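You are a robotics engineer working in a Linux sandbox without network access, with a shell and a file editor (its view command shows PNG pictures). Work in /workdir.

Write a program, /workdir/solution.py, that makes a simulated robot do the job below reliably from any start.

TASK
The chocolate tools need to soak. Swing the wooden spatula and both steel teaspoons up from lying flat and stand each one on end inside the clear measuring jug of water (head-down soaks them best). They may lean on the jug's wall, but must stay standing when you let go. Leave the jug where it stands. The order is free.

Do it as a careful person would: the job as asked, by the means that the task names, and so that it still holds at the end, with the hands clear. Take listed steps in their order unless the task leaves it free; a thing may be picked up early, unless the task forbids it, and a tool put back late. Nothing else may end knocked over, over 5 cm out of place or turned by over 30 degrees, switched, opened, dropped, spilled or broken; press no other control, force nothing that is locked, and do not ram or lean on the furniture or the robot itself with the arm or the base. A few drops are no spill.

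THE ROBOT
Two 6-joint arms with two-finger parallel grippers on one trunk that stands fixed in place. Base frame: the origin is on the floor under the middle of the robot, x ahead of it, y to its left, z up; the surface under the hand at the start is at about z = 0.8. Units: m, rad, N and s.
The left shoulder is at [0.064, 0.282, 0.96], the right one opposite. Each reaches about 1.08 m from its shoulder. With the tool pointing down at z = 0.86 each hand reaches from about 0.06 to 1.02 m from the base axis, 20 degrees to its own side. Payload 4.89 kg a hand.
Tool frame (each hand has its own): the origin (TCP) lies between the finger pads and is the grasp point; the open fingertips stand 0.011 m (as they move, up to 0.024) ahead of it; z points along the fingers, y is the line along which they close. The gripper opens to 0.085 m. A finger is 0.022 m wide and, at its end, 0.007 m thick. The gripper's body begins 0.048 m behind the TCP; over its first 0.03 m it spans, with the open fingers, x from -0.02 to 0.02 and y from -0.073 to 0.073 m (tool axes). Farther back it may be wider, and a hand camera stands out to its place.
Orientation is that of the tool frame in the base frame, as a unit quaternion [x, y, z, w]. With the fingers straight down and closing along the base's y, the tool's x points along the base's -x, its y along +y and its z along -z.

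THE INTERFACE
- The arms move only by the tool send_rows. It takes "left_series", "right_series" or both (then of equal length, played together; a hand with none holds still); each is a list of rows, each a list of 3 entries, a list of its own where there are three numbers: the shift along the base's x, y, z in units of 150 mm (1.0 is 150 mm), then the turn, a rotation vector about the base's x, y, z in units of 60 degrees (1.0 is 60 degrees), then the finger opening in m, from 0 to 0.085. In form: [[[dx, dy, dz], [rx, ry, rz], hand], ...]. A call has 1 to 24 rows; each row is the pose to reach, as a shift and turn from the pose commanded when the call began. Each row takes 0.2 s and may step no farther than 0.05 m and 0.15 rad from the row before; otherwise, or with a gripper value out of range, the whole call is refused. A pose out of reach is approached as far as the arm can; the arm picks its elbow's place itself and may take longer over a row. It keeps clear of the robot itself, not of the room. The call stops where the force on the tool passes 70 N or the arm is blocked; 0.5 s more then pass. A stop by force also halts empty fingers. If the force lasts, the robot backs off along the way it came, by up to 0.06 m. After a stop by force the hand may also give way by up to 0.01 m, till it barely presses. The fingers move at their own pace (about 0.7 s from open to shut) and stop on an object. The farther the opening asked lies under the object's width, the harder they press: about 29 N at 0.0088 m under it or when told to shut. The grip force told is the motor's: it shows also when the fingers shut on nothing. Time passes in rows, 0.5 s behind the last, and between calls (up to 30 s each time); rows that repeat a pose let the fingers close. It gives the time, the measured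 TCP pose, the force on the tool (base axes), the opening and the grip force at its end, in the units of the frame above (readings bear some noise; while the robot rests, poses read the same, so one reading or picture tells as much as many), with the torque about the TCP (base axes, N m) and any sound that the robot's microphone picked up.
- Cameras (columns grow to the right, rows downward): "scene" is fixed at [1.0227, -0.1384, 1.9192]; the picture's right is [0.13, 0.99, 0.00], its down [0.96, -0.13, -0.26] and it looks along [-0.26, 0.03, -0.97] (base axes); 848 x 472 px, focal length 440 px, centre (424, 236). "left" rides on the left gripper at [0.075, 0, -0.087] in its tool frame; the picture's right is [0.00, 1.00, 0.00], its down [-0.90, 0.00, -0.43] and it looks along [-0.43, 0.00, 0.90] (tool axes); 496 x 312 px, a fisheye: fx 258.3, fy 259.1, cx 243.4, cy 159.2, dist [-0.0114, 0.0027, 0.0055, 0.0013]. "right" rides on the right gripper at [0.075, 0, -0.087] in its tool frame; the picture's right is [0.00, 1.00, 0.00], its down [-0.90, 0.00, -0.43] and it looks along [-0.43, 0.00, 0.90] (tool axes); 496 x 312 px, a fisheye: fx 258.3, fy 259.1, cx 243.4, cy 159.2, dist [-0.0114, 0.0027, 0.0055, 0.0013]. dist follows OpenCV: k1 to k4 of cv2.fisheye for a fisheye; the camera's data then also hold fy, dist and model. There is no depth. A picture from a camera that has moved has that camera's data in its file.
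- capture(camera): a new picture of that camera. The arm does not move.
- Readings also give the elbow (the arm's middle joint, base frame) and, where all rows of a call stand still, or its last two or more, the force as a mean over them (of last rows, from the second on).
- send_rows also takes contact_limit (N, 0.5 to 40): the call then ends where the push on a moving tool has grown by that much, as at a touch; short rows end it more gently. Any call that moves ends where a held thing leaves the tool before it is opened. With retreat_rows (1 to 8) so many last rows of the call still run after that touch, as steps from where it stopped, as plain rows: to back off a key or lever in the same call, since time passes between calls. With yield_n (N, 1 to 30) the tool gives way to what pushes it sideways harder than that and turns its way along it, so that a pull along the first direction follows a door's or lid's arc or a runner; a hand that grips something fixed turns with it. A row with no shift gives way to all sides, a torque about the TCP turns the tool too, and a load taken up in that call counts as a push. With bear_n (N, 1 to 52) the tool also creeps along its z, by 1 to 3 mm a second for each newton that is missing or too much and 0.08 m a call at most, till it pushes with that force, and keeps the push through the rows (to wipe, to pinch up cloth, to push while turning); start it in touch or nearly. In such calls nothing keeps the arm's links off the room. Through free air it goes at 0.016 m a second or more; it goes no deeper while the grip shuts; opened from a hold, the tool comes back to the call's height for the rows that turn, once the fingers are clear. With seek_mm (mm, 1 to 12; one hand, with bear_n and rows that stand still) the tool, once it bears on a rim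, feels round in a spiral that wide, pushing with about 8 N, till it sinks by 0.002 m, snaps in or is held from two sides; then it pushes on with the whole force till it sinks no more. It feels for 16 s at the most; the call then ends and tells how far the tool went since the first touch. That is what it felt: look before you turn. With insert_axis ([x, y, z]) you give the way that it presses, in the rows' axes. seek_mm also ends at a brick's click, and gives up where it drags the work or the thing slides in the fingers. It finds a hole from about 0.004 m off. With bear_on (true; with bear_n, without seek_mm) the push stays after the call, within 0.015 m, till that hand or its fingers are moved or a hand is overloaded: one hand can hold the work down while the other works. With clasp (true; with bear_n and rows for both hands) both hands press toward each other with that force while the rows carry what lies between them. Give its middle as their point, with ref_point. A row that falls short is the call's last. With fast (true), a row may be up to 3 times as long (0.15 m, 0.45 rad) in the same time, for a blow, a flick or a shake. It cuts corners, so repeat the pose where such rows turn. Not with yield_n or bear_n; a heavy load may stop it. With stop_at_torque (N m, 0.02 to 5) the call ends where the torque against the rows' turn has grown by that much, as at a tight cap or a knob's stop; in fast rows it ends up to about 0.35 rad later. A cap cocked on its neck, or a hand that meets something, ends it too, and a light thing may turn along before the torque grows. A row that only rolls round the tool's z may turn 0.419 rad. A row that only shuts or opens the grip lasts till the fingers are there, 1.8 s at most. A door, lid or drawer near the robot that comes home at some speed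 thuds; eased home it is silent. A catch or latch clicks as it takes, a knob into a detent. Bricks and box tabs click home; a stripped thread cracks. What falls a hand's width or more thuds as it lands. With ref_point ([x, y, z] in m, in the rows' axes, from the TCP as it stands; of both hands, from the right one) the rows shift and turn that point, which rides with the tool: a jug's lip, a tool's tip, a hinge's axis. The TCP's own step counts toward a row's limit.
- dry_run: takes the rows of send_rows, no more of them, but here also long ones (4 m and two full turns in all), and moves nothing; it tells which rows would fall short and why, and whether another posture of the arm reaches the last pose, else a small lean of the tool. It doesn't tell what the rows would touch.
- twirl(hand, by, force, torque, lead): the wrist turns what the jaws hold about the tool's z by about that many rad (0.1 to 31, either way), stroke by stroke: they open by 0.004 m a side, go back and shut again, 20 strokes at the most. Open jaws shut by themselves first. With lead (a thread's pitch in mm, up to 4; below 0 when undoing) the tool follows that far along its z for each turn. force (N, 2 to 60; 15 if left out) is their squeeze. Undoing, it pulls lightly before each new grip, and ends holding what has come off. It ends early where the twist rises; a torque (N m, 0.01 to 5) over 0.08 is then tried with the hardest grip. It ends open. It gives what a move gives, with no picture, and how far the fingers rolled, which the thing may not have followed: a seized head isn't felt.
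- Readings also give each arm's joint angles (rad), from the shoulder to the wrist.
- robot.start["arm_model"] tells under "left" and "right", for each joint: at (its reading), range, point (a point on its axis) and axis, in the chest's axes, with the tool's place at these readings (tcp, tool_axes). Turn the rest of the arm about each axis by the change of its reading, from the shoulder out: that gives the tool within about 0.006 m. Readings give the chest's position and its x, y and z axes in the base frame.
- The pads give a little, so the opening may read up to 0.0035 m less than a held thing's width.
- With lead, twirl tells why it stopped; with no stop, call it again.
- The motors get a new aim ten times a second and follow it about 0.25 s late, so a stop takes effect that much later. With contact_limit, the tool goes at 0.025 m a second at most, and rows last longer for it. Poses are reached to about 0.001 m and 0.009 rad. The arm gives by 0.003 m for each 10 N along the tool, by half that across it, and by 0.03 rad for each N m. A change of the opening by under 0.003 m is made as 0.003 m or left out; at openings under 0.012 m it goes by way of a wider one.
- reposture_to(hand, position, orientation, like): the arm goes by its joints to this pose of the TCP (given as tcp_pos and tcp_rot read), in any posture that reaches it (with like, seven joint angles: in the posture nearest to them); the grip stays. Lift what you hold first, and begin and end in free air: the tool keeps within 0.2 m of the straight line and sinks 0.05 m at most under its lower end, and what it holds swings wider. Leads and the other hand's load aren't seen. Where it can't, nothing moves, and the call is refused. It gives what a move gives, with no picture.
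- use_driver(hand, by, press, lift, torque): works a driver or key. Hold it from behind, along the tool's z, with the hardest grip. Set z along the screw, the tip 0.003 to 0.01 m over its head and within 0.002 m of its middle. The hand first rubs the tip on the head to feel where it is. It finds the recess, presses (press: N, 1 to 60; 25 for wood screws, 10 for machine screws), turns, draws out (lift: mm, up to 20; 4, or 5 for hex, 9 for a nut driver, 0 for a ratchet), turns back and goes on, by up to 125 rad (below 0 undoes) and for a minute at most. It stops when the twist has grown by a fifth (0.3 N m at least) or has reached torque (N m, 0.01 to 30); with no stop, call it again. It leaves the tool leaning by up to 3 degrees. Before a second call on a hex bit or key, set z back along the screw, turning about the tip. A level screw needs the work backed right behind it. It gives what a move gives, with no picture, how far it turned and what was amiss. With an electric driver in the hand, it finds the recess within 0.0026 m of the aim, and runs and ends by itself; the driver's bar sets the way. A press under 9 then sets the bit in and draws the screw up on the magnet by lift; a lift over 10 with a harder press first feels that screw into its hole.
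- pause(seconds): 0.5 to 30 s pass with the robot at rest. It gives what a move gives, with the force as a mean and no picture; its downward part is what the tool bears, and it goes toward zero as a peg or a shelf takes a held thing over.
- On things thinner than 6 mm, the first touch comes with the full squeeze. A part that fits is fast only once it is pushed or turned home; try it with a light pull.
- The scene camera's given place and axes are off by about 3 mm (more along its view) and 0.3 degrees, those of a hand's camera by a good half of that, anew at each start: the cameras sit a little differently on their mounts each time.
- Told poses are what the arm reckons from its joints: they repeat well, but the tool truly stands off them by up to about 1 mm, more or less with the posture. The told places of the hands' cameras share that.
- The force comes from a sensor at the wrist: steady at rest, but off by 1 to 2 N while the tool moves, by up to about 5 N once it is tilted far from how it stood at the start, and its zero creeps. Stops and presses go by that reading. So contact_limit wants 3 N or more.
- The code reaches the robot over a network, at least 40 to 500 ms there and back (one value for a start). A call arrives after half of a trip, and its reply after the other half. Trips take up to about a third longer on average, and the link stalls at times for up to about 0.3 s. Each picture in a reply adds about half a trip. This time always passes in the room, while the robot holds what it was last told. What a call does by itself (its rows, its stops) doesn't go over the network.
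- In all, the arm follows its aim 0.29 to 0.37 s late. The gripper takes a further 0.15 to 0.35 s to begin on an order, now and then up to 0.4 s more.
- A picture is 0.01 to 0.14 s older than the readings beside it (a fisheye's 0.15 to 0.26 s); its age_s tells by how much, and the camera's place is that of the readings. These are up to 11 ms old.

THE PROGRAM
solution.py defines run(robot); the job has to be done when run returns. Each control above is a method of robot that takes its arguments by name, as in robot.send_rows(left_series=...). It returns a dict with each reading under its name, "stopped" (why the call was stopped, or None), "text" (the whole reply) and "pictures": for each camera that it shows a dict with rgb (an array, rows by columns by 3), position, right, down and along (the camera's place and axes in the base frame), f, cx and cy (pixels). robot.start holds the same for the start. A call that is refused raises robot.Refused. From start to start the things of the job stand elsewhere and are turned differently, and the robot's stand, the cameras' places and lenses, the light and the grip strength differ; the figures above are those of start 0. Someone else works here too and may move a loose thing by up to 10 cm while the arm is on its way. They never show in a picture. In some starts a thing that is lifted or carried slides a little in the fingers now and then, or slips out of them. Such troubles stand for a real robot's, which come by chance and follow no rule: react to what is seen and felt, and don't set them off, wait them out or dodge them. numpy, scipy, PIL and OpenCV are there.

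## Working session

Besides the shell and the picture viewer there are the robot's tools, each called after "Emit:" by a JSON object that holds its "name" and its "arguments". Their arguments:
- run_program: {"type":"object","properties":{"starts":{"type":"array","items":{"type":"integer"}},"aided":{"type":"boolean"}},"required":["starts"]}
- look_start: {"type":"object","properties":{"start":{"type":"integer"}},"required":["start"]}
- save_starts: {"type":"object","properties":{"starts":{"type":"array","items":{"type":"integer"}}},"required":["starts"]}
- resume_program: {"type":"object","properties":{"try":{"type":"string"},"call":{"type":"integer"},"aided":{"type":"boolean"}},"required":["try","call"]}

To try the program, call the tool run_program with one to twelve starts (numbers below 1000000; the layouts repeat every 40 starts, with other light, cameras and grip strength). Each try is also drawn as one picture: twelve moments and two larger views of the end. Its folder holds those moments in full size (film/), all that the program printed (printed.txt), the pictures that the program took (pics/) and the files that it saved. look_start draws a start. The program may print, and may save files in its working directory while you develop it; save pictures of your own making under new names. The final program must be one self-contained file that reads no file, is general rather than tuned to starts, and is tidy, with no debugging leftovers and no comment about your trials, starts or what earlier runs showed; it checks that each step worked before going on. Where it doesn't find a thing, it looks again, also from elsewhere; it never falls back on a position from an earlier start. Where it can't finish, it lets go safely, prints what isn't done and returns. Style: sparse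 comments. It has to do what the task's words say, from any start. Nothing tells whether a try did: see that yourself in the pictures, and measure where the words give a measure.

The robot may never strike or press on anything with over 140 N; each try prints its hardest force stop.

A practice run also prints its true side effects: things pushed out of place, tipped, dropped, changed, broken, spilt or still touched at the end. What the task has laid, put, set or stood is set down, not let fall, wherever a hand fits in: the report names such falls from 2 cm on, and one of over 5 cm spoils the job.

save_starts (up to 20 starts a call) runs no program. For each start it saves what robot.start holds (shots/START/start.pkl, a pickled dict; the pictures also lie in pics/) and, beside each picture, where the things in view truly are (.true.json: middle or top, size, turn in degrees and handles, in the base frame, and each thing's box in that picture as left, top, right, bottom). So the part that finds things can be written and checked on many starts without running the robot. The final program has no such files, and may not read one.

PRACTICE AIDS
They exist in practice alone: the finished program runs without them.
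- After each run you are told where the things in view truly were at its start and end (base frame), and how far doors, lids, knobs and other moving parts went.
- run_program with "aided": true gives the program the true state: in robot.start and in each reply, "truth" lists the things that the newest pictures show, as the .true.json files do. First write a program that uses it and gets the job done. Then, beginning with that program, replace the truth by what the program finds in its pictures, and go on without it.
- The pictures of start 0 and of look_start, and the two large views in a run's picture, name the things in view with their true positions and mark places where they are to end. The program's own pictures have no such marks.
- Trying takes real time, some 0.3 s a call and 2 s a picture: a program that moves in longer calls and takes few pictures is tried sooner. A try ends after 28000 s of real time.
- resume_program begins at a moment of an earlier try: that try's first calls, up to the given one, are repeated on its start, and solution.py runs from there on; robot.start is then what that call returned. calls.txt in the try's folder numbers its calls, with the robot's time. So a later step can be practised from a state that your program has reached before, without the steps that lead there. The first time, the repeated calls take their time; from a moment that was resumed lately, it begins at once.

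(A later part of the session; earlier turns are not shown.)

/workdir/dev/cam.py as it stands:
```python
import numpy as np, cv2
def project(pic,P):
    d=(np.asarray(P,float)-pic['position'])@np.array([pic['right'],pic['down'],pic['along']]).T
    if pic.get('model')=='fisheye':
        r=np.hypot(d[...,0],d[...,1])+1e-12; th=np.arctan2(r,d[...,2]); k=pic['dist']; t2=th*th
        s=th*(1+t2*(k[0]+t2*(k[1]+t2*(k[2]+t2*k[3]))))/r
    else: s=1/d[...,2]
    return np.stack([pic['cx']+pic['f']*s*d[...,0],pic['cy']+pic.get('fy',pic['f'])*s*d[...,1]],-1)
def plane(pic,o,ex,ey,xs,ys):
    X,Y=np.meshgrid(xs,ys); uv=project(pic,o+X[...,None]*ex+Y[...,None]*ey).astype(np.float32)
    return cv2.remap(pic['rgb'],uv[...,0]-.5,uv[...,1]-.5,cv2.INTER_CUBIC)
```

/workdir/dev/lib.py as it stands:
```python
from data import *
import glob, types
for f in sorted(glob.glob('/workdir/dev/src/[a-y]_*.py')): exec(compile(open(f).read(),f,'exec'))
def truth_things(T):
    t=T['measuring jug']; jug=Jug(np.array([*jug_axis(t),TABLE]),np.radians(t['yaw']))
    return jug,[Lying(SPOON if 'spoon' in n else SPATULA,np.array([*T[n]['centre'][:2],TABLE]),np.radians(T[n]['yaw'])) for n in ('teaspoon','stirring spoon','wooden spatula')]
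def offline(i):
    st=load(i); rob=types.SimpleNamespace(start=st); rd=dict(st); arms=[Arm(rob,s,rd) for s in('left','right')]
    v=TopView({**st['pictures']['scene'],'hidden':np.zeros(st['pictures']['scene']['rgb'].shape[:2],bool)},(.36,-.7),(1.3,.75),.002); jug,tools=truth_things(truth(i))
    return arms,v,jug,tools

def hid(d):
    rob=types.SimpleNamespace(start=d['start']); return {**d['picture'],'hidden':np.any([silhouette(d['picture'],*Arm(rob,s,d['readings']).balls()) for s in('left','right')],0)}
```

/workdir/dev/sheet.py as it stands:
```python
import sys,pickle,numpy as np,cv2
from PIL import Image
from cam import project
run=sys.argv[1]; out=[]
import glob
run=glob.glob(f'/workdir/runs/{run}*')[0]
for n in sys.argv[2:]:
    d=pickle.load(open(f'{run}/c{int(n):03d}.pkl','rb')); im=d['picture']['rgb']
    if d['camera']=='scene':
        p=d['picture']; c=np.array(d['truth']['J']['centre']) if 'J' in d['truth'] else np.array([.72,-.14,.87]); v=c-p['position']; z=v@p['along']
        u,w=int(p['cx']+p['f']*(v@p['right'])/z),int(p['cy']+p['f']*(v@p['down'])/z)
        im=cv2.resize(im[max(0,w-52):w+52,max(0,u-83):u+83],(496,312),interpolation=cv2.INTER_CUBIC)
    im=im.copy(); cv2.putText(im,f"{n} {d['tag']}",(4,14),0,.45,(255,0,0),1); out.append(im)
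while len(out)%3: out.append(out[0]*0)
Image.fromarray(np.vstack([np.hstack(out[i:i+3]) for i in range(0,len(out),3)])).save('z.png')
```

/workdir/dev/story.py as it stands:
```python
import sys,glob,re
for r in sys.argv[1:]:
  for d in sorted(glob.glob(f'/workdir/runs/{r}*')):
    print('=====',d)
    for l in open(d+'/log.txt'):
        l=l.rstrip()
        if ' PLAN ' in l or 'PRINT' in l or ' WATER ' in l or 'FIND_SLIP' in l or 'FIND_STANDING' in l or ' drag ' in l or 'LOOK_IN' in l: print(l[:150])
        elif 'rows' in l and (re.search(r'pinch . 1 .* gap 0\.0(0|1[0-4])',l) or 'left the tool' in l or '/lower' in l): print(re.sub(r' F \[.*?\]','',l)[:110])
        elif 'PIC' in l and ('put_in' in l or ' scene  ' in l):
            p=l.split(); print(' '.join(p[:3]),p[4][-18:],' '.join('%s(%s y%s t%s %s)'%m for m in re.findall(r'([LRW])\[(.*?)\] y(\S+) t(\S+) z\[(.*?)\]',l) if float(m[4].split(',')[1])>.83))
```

Emit:
{"name": "run_program", "arguments": {"starts": [0,40,41,42,43,44,46,49,50,51,52,53], "aided": true}}

```text
start 0: the program ran to its end; ended at 327 s after 202 calls; force stops 0; side effects: none; picture: runs/018_start0/film.png
truly, at the start (base frame, m): stirring spoon middle [1.002, 0.149, 0.807], turned -149.0 degrees; measuring jug middle [0.713, -0.133, 0.872], turned 130.0 degrees; teaspoon middle [1.075, -0.215, 0.807], turned 5.0 degrees; wooden spatula middle [0.738, 0.145, 0.806], turned -144.0 degrees
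truly, at the end (base frame, m): stirring spoon middle [0.75, -0.171, 0.87], turned 116.0 degrees; measuring jug middle [0.713, -0.133, 0.872], turned 130.0 degrees; teaspoon middle [0.726, -0.108, 0.872], turned -89.0 degrees; wooden spatula middle [0.673, -0.161, 0.95], turned 24.0 degrees
144 Trying again: missed the teaspoon
327 The spatula and both teaspoons stand in the jug.

start 40: the program ran to its end; ended at 283 s after 192 calls; force stops 0; side effects: none; picture: runs/018_start40/film.png
truly, at the start (base frame, m): stirring spoon middle [1.002, 0.149, 0.807], turned -149.0 degrees; measuring jug middle [0.713, -0.133, 0.872], turned 130.0 degrees; teaspoon middle [1.075, -0.215, 0.807], turned 5.0 degrees; wooden spatula middle [0.738, 0.145, 0.806], turned -145.0 degrees
truly, at the end (base frame, m): stirring spoon middle [0.75, -0.172, 0.87], turned 120.0 degrees; measuring jug middle [0.713, -0.133, 0.872], turned 130.0 degrees; teaspoon middle [0.734, -0.112, 0.872], turned -112.0 degrees; wooden spatula middle [0.672, -0.155, 0.948], turned 14.0 degrees
282 The spatula and both teaspoons stand in the jug.

start 41: the program ran to its end; ended at 388 s after 244 calls; force stops 0; side effects: none; picture: runs/018_start41/film.png
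truly, at the start (base frame, m): stirring spoon middle [1.082, 0.175, 0.807], turned -124.0 degrees; measuring jug middle [0.775, 0.019, 0.872], turned -139.0 degrees; teaspoon middle [0.942, -0.148, 0.807], turned 146.0 degrees; wooden spatula middle [0.746, 0.299, 0.806], turned -23.0 degrees
truly, at the end (base frame, m): stirring spoon middle [0.772, -0.005, 0.872], turned 61.0 degrees; measuring jug middle [0.775, 0.019, 0.872], turned -139.0 degrees; teaspoon middle [0.821, 0.036, 0.872], turned -152.0 degrees; wooden spatula middle [0.75, 0.066, 0.95], turned -43.0 degrees
157 Trying again: the left hand cannot reach [0.91 0.23 1.14]
178 Trying again: the left hand cannot reach [0.91 0.23 1.14]
200 Trying again: the left hand cannot reach [0.91 0.23 1.14]
220 Trying again: the left hand cannot reach [0.91 0.23 1.14]
388 The spatula and both teaspoons stand in the jug.

start 42: the program ran to its end; ended at 315 s after 197 calls; force stops 0; side effects: none; picture: runs/018_start42/film.png
truly, at the start (base frame, m): stirring spoon middle [0.971, 0.15, 0.807], turned -63.0 degrees; measuring jug middle [0.692, -0.068, 0.872], turned 45.0 degrees; teaspoon middle [1.016, -0.16, 0.807], turned -73.0 degrees; wooden spatula middle [0.749, 0.212, 0.806], turned 27.0 degrees
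truly, at the end (base frame, m): stirring spoon middle [0.715, -0.065, 0.872], turned -158.0 degrees; measuring jug middle [0.692, -0.068, 0.872], turned 45.0 degrees; teaspoon middle [0.654, -0.055, 0.872], turned -43.0 degrees; wooden spatula middle [0.67, -0.129, 0.951], turned 84.0 degrees
truly, parts that move: ink pad lid turns from 0 (shut) to 178 (open) degrees: 178 at the start, 178 to 178 on the way, 178 at the end
314 The spatula and both teaspoons stand in the jug.

start 43: the program ran to its end; ended at 567 s after 341 calls; force stops 0; side effects: none; picture: runs/018_start43/film.png
truly, at the start (base frame, m): stirring spoon middle [0.85, 0.317, 0.807], turned -54.0 degrees; measuring jug middle [0.746, -0.274, 0.872], turned 82.0 degrees; teaspoon middle [1.05, -0.157, 0.807], turned -33.0 degrees; wooden spatula middle [0.622, 0.422, 0.806], turned -86.0 degrees
truly, at the end (base frame, m): stirring spoon middle [0.779, -0.284, 0.872], turned -170.0 degrees; measuring jug middle [0.746, -0.273, 0.872], turned 81.0 degrees; teaspoon middle [0.724, -0.32, 0.872], turned 66.0 degrees; wooden spatula middle [0.719, -0.243, 0.95], turned -62.0 degrees
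truly, parts that move: ink pad lid turns from 0 (shut) to 178 (open) degrees: 178 at the start, 178 to 178 on the way, 178 at the end
44 Trying again: missed the teaspoon
79 Trying again: the fingers did not meet the table
119 Trying again: missed the teaspoon
229 Trying again: the teaspoon has rolled in the fingers
416 Trying again: the teaspoon has rolled in the fingers
566 The spatula and both teaspoons stand in the jug.

start 44: the program ran to its end; ended at 222 s after 152 calls; force stops 0; side effects: none; picture: runs/018_start44/film.png
truly, at the start (base frame, m): stirring spoon middle [0.835, 0.155, 0.807], turned -39.0 degrees; measuring jug middle [0.689, -0.153, 0.872], turned -140.0 degrees; teaspoon middle [0.994, -0.214, 0.807], turned 32.0 degrees; wooden spatula middle [0.667, 0.146, 0.806], turned -75.0 degrees
truly, at the end (base frame, m): stirring spoon middle [0.697, -0.181, 0.872], turned 77.0 degrees; measuring jug middle [0.689, -0.153, 0.872], turned -140.0 degrees; teaspoon middle [0.736, -0.138, 0.872], turned 179.0 degrees; wooden spatula middle [0.669, -0.103, 0.95], turned -49.0 degrees
34 Trying again: the right hand did not arrive (stopped in row 3 (right hand): the held thing left the tool; the commanded pose is now the measured one)
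222 The spatula and both teaspoons stand in the jug.

start 46: the program ran to its end; ended at 246 s after 182 calls; force stops 0; side effects: none; picture: runs/018_start46/film.png
truly, at the start (base frame, m): stirring spoon middle [0.991, 0.155, 0.807], turned -40.0 degrees; measuring jug middle [0.623, -0.173, 0.872], turned 141.0 degrees; teaspoon middle [1.029, -0.149, 0.807], turned 13.0 degrees; wooden spatula middle [0.569, 0.102, 0.806], turned -90.0 degrees
truly, at the end (base frame, m): stirring spoon middle [0.621, -0.215, 0.872], turned 75.0 degrees; measuring jug middle [0.623, -0.173, 0.872], turned 141.0 degrees; teaspoon middle [0.67, -0.176, 0.872], turned -172.0 degrees; wooden spatula middle [0.598, -0.146, 0.95], turned -40.0 degrees
truly, parts that move: ink pad lid turns from 0 (shut) to 178 (open) degrees: 178 at the start, 178 to 178 on the way, 178 at the end
246 The spatula and both teaspoons stand in the jug.

start 49: the program ran to its end; ended at 332 s after 216 calls; force stops 0; side effects: none; picture: runs/018_start49/film.png
truly, at the start (base frame, m): stirring spoon middle [1.031, 0.115, 0.807], turned 173.0 degrees; measuring jug middle [0.79, -0.107, 0.872], turned -49.0 degrees; teaspoon middle [0.963, -0.218, 0.807], turned -131.0 degrees; wooden spatula middle [0.727, 0.245, 0.806], turned -69.0 degrees
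truly, at the end (base frame, m): stirring spoon middle [0.809, -0.078, 0.872], turned -152.0 degrees; measuring jug middle [0.79, -0.107, 0.872], turned -49.0 degrees; teaspoon middle [0.756, -0.064, 0.871], turned -43.0 degrees; wooden spatula middle [0.818, -0.13, 0.949], turned 140.0 degrees
141 Trying again: missed the teaspoon
332 The spatula and both teaspoons stand in the jug.

start 50: the program ran to its end; ended at 425 s after 242 calls; force stops 0; side effects: none; picture: runs/018_start50/film.png
truly, at the start (base frame, m): stirring spoon middle [1.024, 0.247, 0.807], turned -19.0 degrees; measuring jug middle [0.826, -0.117, 0.872], turned 79.0 degrees; teaspoon middle [1.042, -0.11, 0.807], turned -58.0 degrees; wooden spatula middle [0.759, 0.153, 0.806], turned 22.0 degrees
truly, at the end (base frame, m): stirring spoon middle [0.831, -0.098, 0.872], turned -94.0 degrees; measuring jug middle [0.825, -0.117, 0.872], turned 79.0 degrees; teaspoon middle [0.851, -0.15, 0.871], turned 128.0 degrees; wooden spatula middle [0.776, -0.151, 0.951], turned 21.0 degrees
truly, parts that move: ink pad lid turns from 0 (shut) to 178 (open) degrees: 178 at the start, 178 to 178 on the way, 178 at the end
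155 Trying again: missed the teaspoon
253 Trying again: the teaspoon has rolled in the fingers
424 The spatula and both teaspoons stand in the jug.

start 51: the program ran to its end; ended at 441 s after 275 calls; force stops 0; side effects: none; picture: runs/018_start51/film.png
truly, at the start (base frame, m): stirring spoon middle [0.957, 0.087, 0.807], turned -40.0 degrees; measuring jug middle [0.734, -0.133, 0.872], turned -112.0 degrees; teaspoon middle [0.957, -0.196, 0.807], turned 162.0 degrees; wooden spatula middle [0.732, 0.19, 0.806], turned 51.0 degrees
truly, at the end (base frame, m): stirring spoon middle [0.735, -0.155, 0.872], turned 76.0 degrees; measuring jug middle [0.734, -0.133, 0.872], turned -112.0 degrees; teaspoon middle [0.775, -0.116, 0.872], turned -178.0 degrees; wooden spatula middle [0.706, -0.08, 0.95], turned -51.0 degrees
truly, parts that move: ink pad lid turns from 0 (shut) to 178 (open) degrees: 178 at the start, 178 to 178 on the way, 178 at the end
74 Trying again: the right hand did not arrive (stopped in row 7 (right hand): the held thing left the tool; the commanded pose is now the measured one)
280 Trying again: missed the spatula
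325 Trying again: the left hand did not arrive (stopped in row 11 (left hand): the held thing left the tool; the commanded pose is now the measured one)
440 The spatula and both teaspoons stand in the jug.

start 52: the program ran to its end; ended at 243 s after 163 calls; force stops 0; side effects: none; picture: runs/018_start52/film.png
truly, at the start (base frame, m): stirring spoon middle [1.056, 0.214, 0.807], turned 3.0 degrees; measuring jug middle [0.669, -0.052, 0.872], turned 25.0 degrees; teaspoon middle [1.001, -0.117, 0.807], turned -51.0 degrees; wooden spatula middle [0.664, 0.284, 0.806], turned -25.0 degrees
truly, at the end (base frame, m): stirring spoon middle [0.688, -0.073, 0.872], turned 163.0 degrees; measuring jug middle [0.669, -0.052, 0.872], turned 25.0 degrees; teaspoon middle [0.62, -0.078, 0.871], turned 15.0 degrees; wooden spatula middle [0.654, -0.006, 0.951], turned -93.0 degrees
243 The spatula and both teaspoons stand in the jug.

start 53: the program ran to its end; ended at 304 s after 161 calls; force stops 0; side effects: none; picture: runs/018_start53/film.png
truly, at the start (base frame, m): stirring spoon middle [0.868, 0.117, 0.807], turned -51.0 degrees; measuring jug middle [0.653, -0.205, 0.872], turned -50.0 degrees; teaspoon middle [1.109, -0.274, 0.807], turned -162.0 degrees; wooden spatula middle [0.711, 0.174, 0.806], turned -74.0 degrees
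truly, at the end (base frame, m): stirring spoon middle [0.632, -0.23, 0.872], turned 41.0 degrees; measuring jug middle [0.653, -0.205, 0.872], turned -50.0 degrees; teaspoon middle [0.68, -0.195, 0.872], turned -165.0 degrees; wooden spatula middle [0.607, -0.151, 0.937], turned -53.0 degrees
truly, parts that move: ink pad lid turns from 0 (shut) to 178 (open) degrees: 178 at the start, 178 to 178 on the way, 178 at the end
303 The spatula and both teaspoons stand in the jug.
```

```bash
cd /workdir; F='s/J\[[^]]*\] y[-0-9]+ t[0-9]+ z\[[^]]*\]//; s/W\[.*//; s/z\[[^]]*\]//g'; grep -E "PIC|PLAN|PRINT|SURVEY|SPOT|FIND_TOOLS" runs/018_start41/log.txt | sed -E "$F" | cut -c1-170 | awk '$1>135 && $1<260' | grep -v "spatula("; echo; grep -E "PIC|PLAN|PRINT|SPOT|pick_up" runs/018_start43/log.txt | sed -E "$F" | cut -c1-150 | awk '$1<160';  python dev/story.py 018_start53 | tail -12 | cut -c1-250
```

```text
 137.4 PIC 10 right put_in/let_go/look_at_jug L[1.038, 0.198, 0.807] y-125 t13   R[0.821, 0.036, 0.872] y-153 t78  
 143.2 PIC 11 scene survey L[1.038, 0.198, 0.807] y-125 t13   R[0.821, 0.036, 0.872] y-153 t78  
 143.2 FIND_TOOLS [teaspoon(1.036 0.199 y-125 s0.83), teaspoon(1.200 0.439 y-87 s0.54), teaspoon(1.199 0.473 y92 s0.50), teaspoon(1.203 0.504 y-93 s0.47)] 4.4s
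 143.2 SURVEY teaspoon(1.036 0.199 y-125 s0.83) 14.5s
 143.2 PLAN [Grip(left u0.003 tilt-32 rev0 skew-30 c0.99), teaspoon(0.710 0.160 y240 s1.00)] 2.1s
 157.0 PIC 12 left hover_over L[1.038, 0.198, 0.807] y-125 t13   R[0.821, 0.036, 0.872] y-153 t78  
 157.0 FIND_TOOLS [teaspoon(1.028 0.199 y-130 s0.45), teaspoon(1.217 0.308 y-137 s0.38), teaspoon(0.953 0.137 y27 s0.33), teaspoon(0.986 0.069 y-9 s0.30)] 1.7s
 157.0 SPOT_AGAIN None 1.7s
 157.0 PRINT Trying again: the left hand cannot reach [0.91 0.23 1.14]
 164.1 PIC 13 scene survey L[1.038, 0.198, 0.807] y-125 t13   R[0.821, 0.036, 0.872] y-153 t78  
 164.1 FIND_TOOLS [teaspoon(1.036 0.199 y-125 s0.83), teaspoon(1.200 0.440 y-87 s0.54), teaspoon(1.199 0.473 y92 s0.50), teaspoon(1.197 0.507 y-87 s0.48)] 2.6s
 164.1 SURVEY teaspoon(1.036 0.199 y-125 s0.83) 8.3s
 164.1 PLAN [Grip(left u0.003 tilt-32 rev0 skew-30 c0.98), teaspoon(0.710 0.160 y240 s1.00)] 1.5s
 178.5 PIC 14 left hover_over L[1.038, 0.198, 0.807] y-125 t13   R[0.821, 0.036, 0.872] y-153 t78  
 178.5 FIND_TOOLS [teaspoon(1.027 0.198 y-130 s0.45), teaspoon(1.220 0.307 y-140 s0.38), teaspoon(0.955 0.132 y33 s0.34), teaspoon(0.987 0.071 y-10 s0.30)] 1.4s
 178.5 SPOT_AGAIN None 1.4s
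 178.5 PRINT Trying again: the left hand cannot reach [0.91 0.23 1.14]
 186.5 PIC 15 scene survey L[1.038, 0.198, 0.807] y-125 t13   R[0.821, 0.036, 0.872] y-153 t78  
 186.5 FIND_TOOLS [teaspoon(1.036 0.199 y-125 s0.83), teaspoon(1.200 0.439 y-87 s0.54), teaspoon(1.199 0.474 y92 s0.50), teaspoon(1.196 0.507 y-87 s0.48)] 2.0s
 186.5 SURVEY teaspoon(1.036 0.199 y-125 s0.83) 7.6s
 186.5 PLAN [Grip(left u0.003 tilt-32 rev0 skew-30 c0.99), teaspoon(0.710 0.160 y240 s1.00)] 1.4s
 200.0 PIC 16 left hover_over L[1.038, 0.198, 0.807] y-125 t13   R[0.821, 0.036, 0.872] y-153 t78  
 200.0 FIND_TOOLS [teaspoon(1.028 0.198 y-131 s0.45), teaspoon(1.218 0.301 y-146 s0.41), teaspoon(0.956 0.131 y33 s0.33), teaspoon(0.979 0.072 y-13 s0.31)] 1.2s
 200.0 SPOT_AGAIN None 1.2s
 200.0 PRINT Trying again: the left hand cannot reach [0.91 0.23 1.14]
 207.9 PIC 17 scene survey L[1.038, 0.198, 0.807] y-125 t13   R[0.821, 0.036, 0.872] y-153 t78  
 207.9 FIND_TOOLS [teaspoon(1.036 0.199 y-125 s0.83), teaspoon(1.200 0.440 y-87 s0.54), teaspoon(1.199 0.473 y92 s0.50), teaspoon(1.197 0.507 y-87 s0.48)] 2.3s
 207.9 SURVEY teaspoon(1.036 0.199 y-125 s0.83) 7.5s
 207.9 PLAN [Grip(left u0.003 tilt-32 rev0 skew-30 c0.99), teaspoon(0.710 0.160 y240 s1.00)] 1.4s
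 220.4 PIC 18 left hover_over L[1.038, 0.198, 0.807] y-125 t13   R[0.821, 0.036, 0.872] y-153 t78  
 220.4 FIND_TOOLS [teaspoon(1.028 0.198 y-130 s0.46), teaspoon(1.219 0.301 y-148 s0.39), teaspoon(0.956 0.131 y34 s0.33), teaspoon(0.980 0.073 y-13 s0.31)] 1.1s
 220.4 SPOT_AGAIN None 1.1s
 220.4 PRINT Trying again: the left hand cannot reach [0.91 0.23 1.14]
 227.3 PIC 19 scene survey L[1.038, 0.198, 0.807] y-125 t13   R[0.821, 0.036, 0.872] y-153 t78  
 227.3 FIND_TOOLS [teaspoon(1.036 0.199 y-125 s0.83), teaspoon(1.200 0.440 y-87 s0.54), teaspoon(1.199 0.473 y92 s0.50), teaspoon(1.197 0.507 y-87 s0.48)] 3.3s
 227.3 SURVEY teaspoon(1.036 0.199 y-125 s0.83) 8.8s
 227.3 PLAN [Grip(left u0.003 tilt-32 rev0 skew-30 c0.99), teaspoon(0.710 0.160 y240 s1.00)] 1.4s
 240.7 PIC 20 left hover_over L[1.038, 0.198, 0.807] y-125 t13   R[0.821, 0.036, 0.872] y-153 t78  
 240.7 FIND_TOOLS [teaspoon(1.037 0.196 y-124 s0.55), teaspoon(1.219 0.307 y-139 s0.39), teaspoon(0.956 0.130 y35 s0.33), teaspoon(0.988 0.069 y-9 s0.30)] 1.1s
 240.7 SPOT_AGAIN teaspoon(1.037 0.196 y-124 s0.55) 1.1s

   1.2 PIC 1 scene survey L[0.85, 0.317, 0.807] y-54 t0   R[1.05, -0.157, 0.807] y-33 t0  
   9.2 PIC 2 right survey/find_jug/look_at_jug L[0.85, 0.317, 0.807] y-54 t0   R[1.05, -0.157, 0.807] y-33 t0  
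   9.2 PLAN [Grip(right u-0.030 tilt-25 rev1 skew40 c2.43), teaspoon(0.695 -0.080 y60 s1.00)] 1.4s
  19.5 PIC 3 right hover_over L[0.85, 0.317, 0.807] y-54 t0   R[1.05, -0.157, 0.807] y-33 t0  
  19.5 SPOT_AGAIN teaspoon(1.049 -0.156 y-33 s0.76) 1.4s
  19.5 PLAN [Grip(right u-0.042 tilt-25 rev1 skew40 c2.59), teaspoon(0.695 -0.080 y60 s1.00)] 2.0s
  26.0 PIC 4 right hover_over L[0.85, 0.317, 0.807] y-54 t0   R[1.05, -0.157, 0.807] y-33 t0  
  26.0 SPOT_AGAIN teaspoon(1.050 -0.155 y-33 s0.77) 1.4s
  29.8   rows pick_up r 2 [1.0144, -0.1319, 0.8769] gap 0.0612 F [2.9, -0.3, -0.8]  
  31.3   rows pick_up r 2 [1.0167, -0.1311, 0.8473] gap 0.0612 F [2.8, -0.8, -1.2]  
  35.5   rows pick_up r 17 [1.0169, -0.1321, 0.822] gap 0.0612 F [3.4, -0.7, 0.1] TOUCH 
  36.5   rows pick_up r 1 [1.0169, -0.132, 0.822] gap 0.0612 F [3.4, -0.6, -0.1]  
  38.1   rows pick_up r 1 [1.0161, -0.1327, 0.824] gap 0.0532 F [3.4, -0.2, -0.6]  
  39.7   rows pick_up r 1 [1.0161, -0.1326, 0.8247] gap 0.0451 F [3.1, -0.3, -0.9]  
  41.3   rows pick_up r 1 [1.0149, -0.1323, 0.8264] gap 0.0372 F [3.1, -0.3, -1.1]  
  42.8   rows pick_up r 1 [1.0149, -0.1323, 0.8265] gap 0.0293 F [2.9, -0.8, -1.0]  
  44.4   rows pick_up r 1 [1.015, -0.1322, 0.83] gap 0.0 F [2.9, -0.2, 3.1]  
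  44.4 PRINT Trying again: missed the teaspoon
  55.2 PIC 5 scene survey L[0.85, 0.317, 0.807] y-54 t0   R[1.059, -0.135, 0.807] y-4 t5  
  55.2 PLAN [Grip(right u-0.012 tilt-32 rev1 skew40 c2.07), teaspoon(0.695 -0.080 y60 s1.00)] 1.6s
  70.0 PIC 6 right hover_over L[0.85, 0.317, 0.807] y-54 t0   R[1.059, -0.135, 0.807] y-4 t5  
  70.0 SPOT_AGAIN teaspoon(1.057 -0.134 y-4 s0.81) 1.4s
  73.6   rows pick_up r 3 [1.0416, -0.1347, 0.8765] gap 0.0612 F [2.5, 0.0, -0.6]  
  74.6   rows pick_up r 1 [1.045, -0.1335, 0.8474] gap 0.0612 F [3.0, -0.9, 0.0]  
  79.1   rows pick_up r 17 [1.0455, -0.1328, 0.8263] gap 0.0612 F [2.7, 0.0, 0.8]  
  79.1 PRINT Trying again: the fingers did not meet the table
  88.0 PIC 7 scene survey L[0.85, 0.317, 0.807] y-54 t0   R[1.059, -0.135, 0.807] y-4 t5  
  88.0 PLAN [Grip(right u-0.042 tilt25 rev0 skew30 c2.18), teaspoon(0.695 -0.080 y60 s1.00)] 1.6s
 102.7 PIC 8 right hover_over L[0.85, 0.317, 0.807] y-54 t0   R[1.059, -0.135, 0.807] y-4 t5  
 102.7 SPOT_AGAIN teaspoon(1.056 -0.137 y-4 s0.87) 1.4s
 106.0   rows pick_up r 2 [1.0142, -0.1335, 0.8766] gap 0.0532 F [2.4, -0.6, -0.6]  
 107.2   rows pick_up r 1 [1.0151, -0.1347, 0.8485] gap 0.0532 F [2.6, -0.3, -0.3]  
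 111.5   rows pick_up r 17 [1.0156, -0.1343, 0.8235] gap 0.0532 F [3.0, -1.2, 0.8] TOUCH 
 112.5   rows pick_up r 1 [1.0156, -0.1341, 0.8235] gap 0.0532 F [2.8, -0.9, 0.3]  
 114.1   rows pick_up r 1 [1.0155, -0.1342, 0.8252] gap 0.0451 F [2.6, -0.7, -0.7]  
 115.7   rows pick_up r 1 [1.014, -0.1337, 0.8261] gap 0.0372 F [2.9, 0.1, -0.7]  
 116.9   rows pick_up r 1 [1.014, -0.1338, 0.8263] gap 0.0293 F [2.8, 0.3, 0.1]  
 118.6   rows pick_up r 1 [1.0141, -0.1338, 0.8294] gap 0.0 F [2.4, -0.5, 4.5]  
 118.6 PRINT Trying again: missed the teaspoon
 129.0 PIC 9 scene survey L[0.85, 0.317, 0.807] y-54 t0   R[1.057, -0.116, 0.807] y21 t0  
 129.0 PLAN [Grip(right u-0.030 tilt-32 rev1 skew30 c1.75), teaspoon(0.695 -0.080 y60 s1.00)] 1.9s
 143.8 PIC 10 right hover_over L[0.85, 0.317, 0.807] y-54 t0   R[1.057, -0.116, 0.807] y21 t0  
 143.8 SPOT_AGAIN teaspoon(1.055 -0.115 y21 s0.85) 3.8s
 147.8   rows pick_up r 2 [1.0254, -0.1289, 0.8763] gap 0.0499 F [2.2, -0.3, 0.7]  
 149.2   rows pick_up r 1 [1.0253, -0.1272, 0.8485] gap 0.0499 F [2.8, -0.5, 0.3]  
 153.5   rows pick_up r 17 [1.025, -0.1275, 0.824] gap 0.0499 F [2.3, -0.1, 0.8] TOUCH 
 154.5   rows pick_up r 1 [1.025, -0.1274, 0.824] gap 0.0499 F [2.2, -0.3, 0.6]  
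 156.1   rows pick_up r 1 [1.0249, -0.1274, 0.8249] gap 0.042 F [2.3, -0.4, 0.9]  
 157.5   rows pick_up r 1 [1.0248, -0.1288, 0.826] gap 0.0341 F [2.0, -0.3, 0.2]  
 159.2   rows pick_up r 1 [1.0248, -0.1288, 0.827] gap 0.0029 F [2.8, -0.5, 3.1]  
224.9 PIC 12 let_go/look_at_jug L(0.63, -0.228, 0.872 y66 t79 0.802, 0.942) R(0.68, -0.195, 0.872 y-165 t80 0.801, 0.943)
 224.9 FIND_STANDING [4.317, 0.699] 0.0s
 233.7 PLAN [Grip(left u-0.035 tilt50 rev0 skew0 c0.00), None] 0.0s
270.3 PIC 15 put_in/look_at_jug L(0.63, -0.228, 0.872 y66 t79 0.802, 0.942) R(0.68, -0.195, 0.872 y-165 t80 0.801, 0.943) W(0.665, -0.108, 1.107 y139 t59 0.977, 1.237)
 270.3 FIND_SLIP [-0.001, -0.009] 0.0s
 282.3   rows put_in/lower l 8 [0.6062, -0.1314, 1.0114] gap 0.012
 287.2   rows put_in/lower l 23 [0.6063, -0.1315, 0.994] gap 0.012 TOUCH
288.6 PIC 16 put_in/lower L(0.63, -0.228, 0.872 y66 t79 0.802, 0.942) R(0.68, -0.195, 0.872 y-165 t80 0.801, 0.943) W(0.619, -0.153, 0.951 y-56 t99 0.803, 1.099)
297.2 PIC 17 put_in/let_go L(0.632, -0.23, 0.872 y41 t80 0.801, 0.943) R(0.68, -0.195, 0.872 y-165 t80 0.801, 0.943) W(0.607, -0.151, 0.937 y-53 t117 0.8, 1.073)
 297.2 FIND_STANDING [2.301, 0.900] 0.0s
 303.3 PRINT The spatula and both teaspoons stand in the jug.
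303.3 PIC 18 L[0.632, L(0.632, -0.23, 0.872 y41 t80 0.801, 0.943) R(0.68, -0.195, 0.872 y-165 t80 0.801, 0.943) W(0.607, -0.151, 0.937 y-53 t117 0.8, 1.073)
```

```bash
cd /workdir/dev; python sheet.py 018_start41 12 20 3; cp z.png z2.png; python sheet.py 018_start43 4 6 8; python - <<'E'
from PIL import Image
import numpy as np
Image.fromarray(np.vstack([np.array(Image.open(f)) for f in ('z2.png','z.png')])).save('z.png')
E
cat t7.py; python t7.py 017; python t7.py 018
```

```text
from lib import *
import sys
import re
for r in sorted(glob.glob('/workdir/runs/'+(sys.argv[1] if len(sys.argv)>1 else '01[12]')+'*')):
    ds=[pickle.load(open(f,'rb')) for f in sorted(glob.glob(r+'/c*.pkl'))]
    for a,b in zip(ds,ds[1:]):
        if a['tag']=='put_in/lower' and a['extra'][1]=='spatula' and 'let_go' in b['tag']:
            s=a['extra'][0]; R=Rotation.from_quat(a['readings'][s+'_tcp_rot']).as_matrix(); out=[]
            J=jug_axis(a['truth']['J'])
            for d in (a,b,ds[-1]):
                t=d['truth']['W']; c=np.array(t['centre']); ax=(c-t['handles'][0]); ax/=np.linalg.norm(ax); side=np.arctan2(-ax[1],-ax[0]) if d is a else side
                tip=c+.1485*ax; e=heading(side)[:2]
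                out.append('lean %4.1f foot %3.0f %3.0f'%(np.degrees(np.arccos(-ax[2])),1000*(tip[:2]-J)@e,1000*(tip[:2]-J)@[-e[1],e[0]]))
            print(r[14:].ljust(12),'z%.2f'%R[2,2],'spout%4.0f'%np.degrees(wrap(side-np.radians(a['truth']['J']['yaw'])+np.pi)),' | '.join(out),'F',a['readings'][s+'_wrist_force'],a['readings'][s+'_gripper_force'])
017_start0   z-0.65 spout 146 lean  9.5 foot  23  -5 | lean 11.3 foot  22  -3 | lean 11.3 foot  22  -3 F [0.1, -0.4, 0.2] 28.9
017_start10  z-0.68 spout -65 lean  7.7 foot  27   6 | lean  9.9 foot  25   6 | lean  9.9 foot  25   6 F [-1.6, 1.3, 2.6] 26.1
017_start19  z-0.57 spout  85 lean  6.0 foot  35  -2 | lean  6.0 foot  35  -3 | lean  6.0 foot  35  -3 F [4.3, -3.6, 0.0] 36.7
017_start3   z-0.67 spout -13 lean  8.0 foot  31  -5 | lean 22.0 foot  -0  -0 | lean 22.0 foot  -0  -0 F [1.4, -0.3, 0.7] 37.4
017_start45  z-0.67 spout 123 lean  8.6 foot  25   1 | lean 10.1 foot  25  -0 | lean 10.1 foot  25  -0 F [-0.1, -2.3, 0.0] 36.0
017_start47  z-0.66 spout -66 lean  7.1 foot  33  -4 | lean  8.0 foot  31  -3 | lean  8.0 foot  31  -3 F [0.8, -1.9, -1.1] 25.5
017_start48  z-0.67 spout  54 lean  8.0 foot  27  -4 | lean  9.5 foot  27  -3 | lean  9.5 foot  27  -3 F [1.2, -0.8, 0.6] 35.1
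017_start54  z-0.55 spout-161 lean  6.8 foot  28 -12 | lean  8.7 foot  26 -10 | lean  8.7 foot  26 -10 F [-1.7, -1.5, 0.3] 34.4
017_start55  z-0.55 spout-117 lean  6.7 foot  30  -2 | lean  8.6 foot  29   1 | lean  8.6 foot  29   1 F [0.4, 1.2, -1.1] 37.1
017_start56  z-0.55 spout  62 lean  6.3 foot  34   6 | lean  6.9 foot  34   3 | lean  6.9 foot  34   3 F [1.1, 0.0, -0.4] 38.6
017_start57  z-0.38 spout-142 lean  8.0 foot  28  -3 | lean 10.1 foot  25  -3 | lean 10.1 foot  25  -3 F [-0.2, 6.0, 0.2] 25.4
017_start58  z-0.66 spout -99 lean  8.7 foot  27  -3 | lean  9.6 foot  25  -3 | lean  9.6 foot  25  -3 F [-1.4, 0.8, -0.4] 27.5
018_start0   z-0.66 spout-101 lean  9.7 foot  21  -7 | lean 11.4 foot  22  -7 | lean 11.4 foot  22  -7 F [0.6, -1.4, 2.7] 28.5
018_start40  z-0.67 spout-117 lean  8.6 foot  23   0 | lean 13.6 foot  16  -2 | lean 13.6 foot  16  -2 F [-1.7, 1.6, -1.1] 38.7
018_start41  z-0.66 spout  90 lean  8.7 foot  24   2 | lean 11.3 foot  23  -1 | lean 11.3 foot  23  -1 F [1.0, 1.3, 0.0] 35.2
018_start42  z-0.84 spout  45 lean  6.7 foot  30 -11 | lean  8.4 foot  29  -9 | lean  8.4 foot  29  -9 F [0.5, -1.0, 0.1] 44.6
018_start43  z-0.66 spout-142 lean 11.8 foot  20   1 | lean 11.8 foot  20   1 | lean 11.8 foot  20   1 F [-0.5, -2.8, -1.9] 34.0
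018_start44  z-0.77 spout  90 lean  7.3 foot  28  -3 | lean 11.3 foot  22  -3 | lean 11.3 foot  22  -3 F [0.0, 0.0, 0.1] 26.0
018_start46  z-0.65 spout 174 lean  9.4 foot  23  -2 | lean 12.0 foot  20  -3 | lean 12.0 foot  20  -3 F [0.0, -1.1, 0.9] 27.1
018_start49  z-0.64 spout-172 lean  9.9 foot  20  -3 | lean 12.6 foot  18  -0 | lean 12.6 foot  18  -0 F [0.2, -1.4, 1.2] 43.4
018_start50  z-0.73 spout -57 lean  7.1 foot  32  -0 | lean  7.1 foot  32  -0 | lean  7.1 foot  32  -0 F [1.7, 1.5, 3.5] 24.5
018_start51  z-0.66 spout  63 lean  8.7 foot  26  -0 | lean 10.0 foot  26  -1 | lean 10.0 foot  26  -1 F [0.9, 0.6, 0.3] 32.6
018_start52  z-0.84 spout-122 lean  7.7 foot  27   7 | lean  8.5 foot  30   6 | lean  8.5 foot  30   6 F [-1.5, 2.2, -1.1] 40.1
018_start53  z-0.66 spout  -4 lean  8.2 foot  27  -4 | lean 27.2 foot -12   2 | lean 27.2 foot -12   2 F [0.7, 0.7, 1.1] 26.1
```

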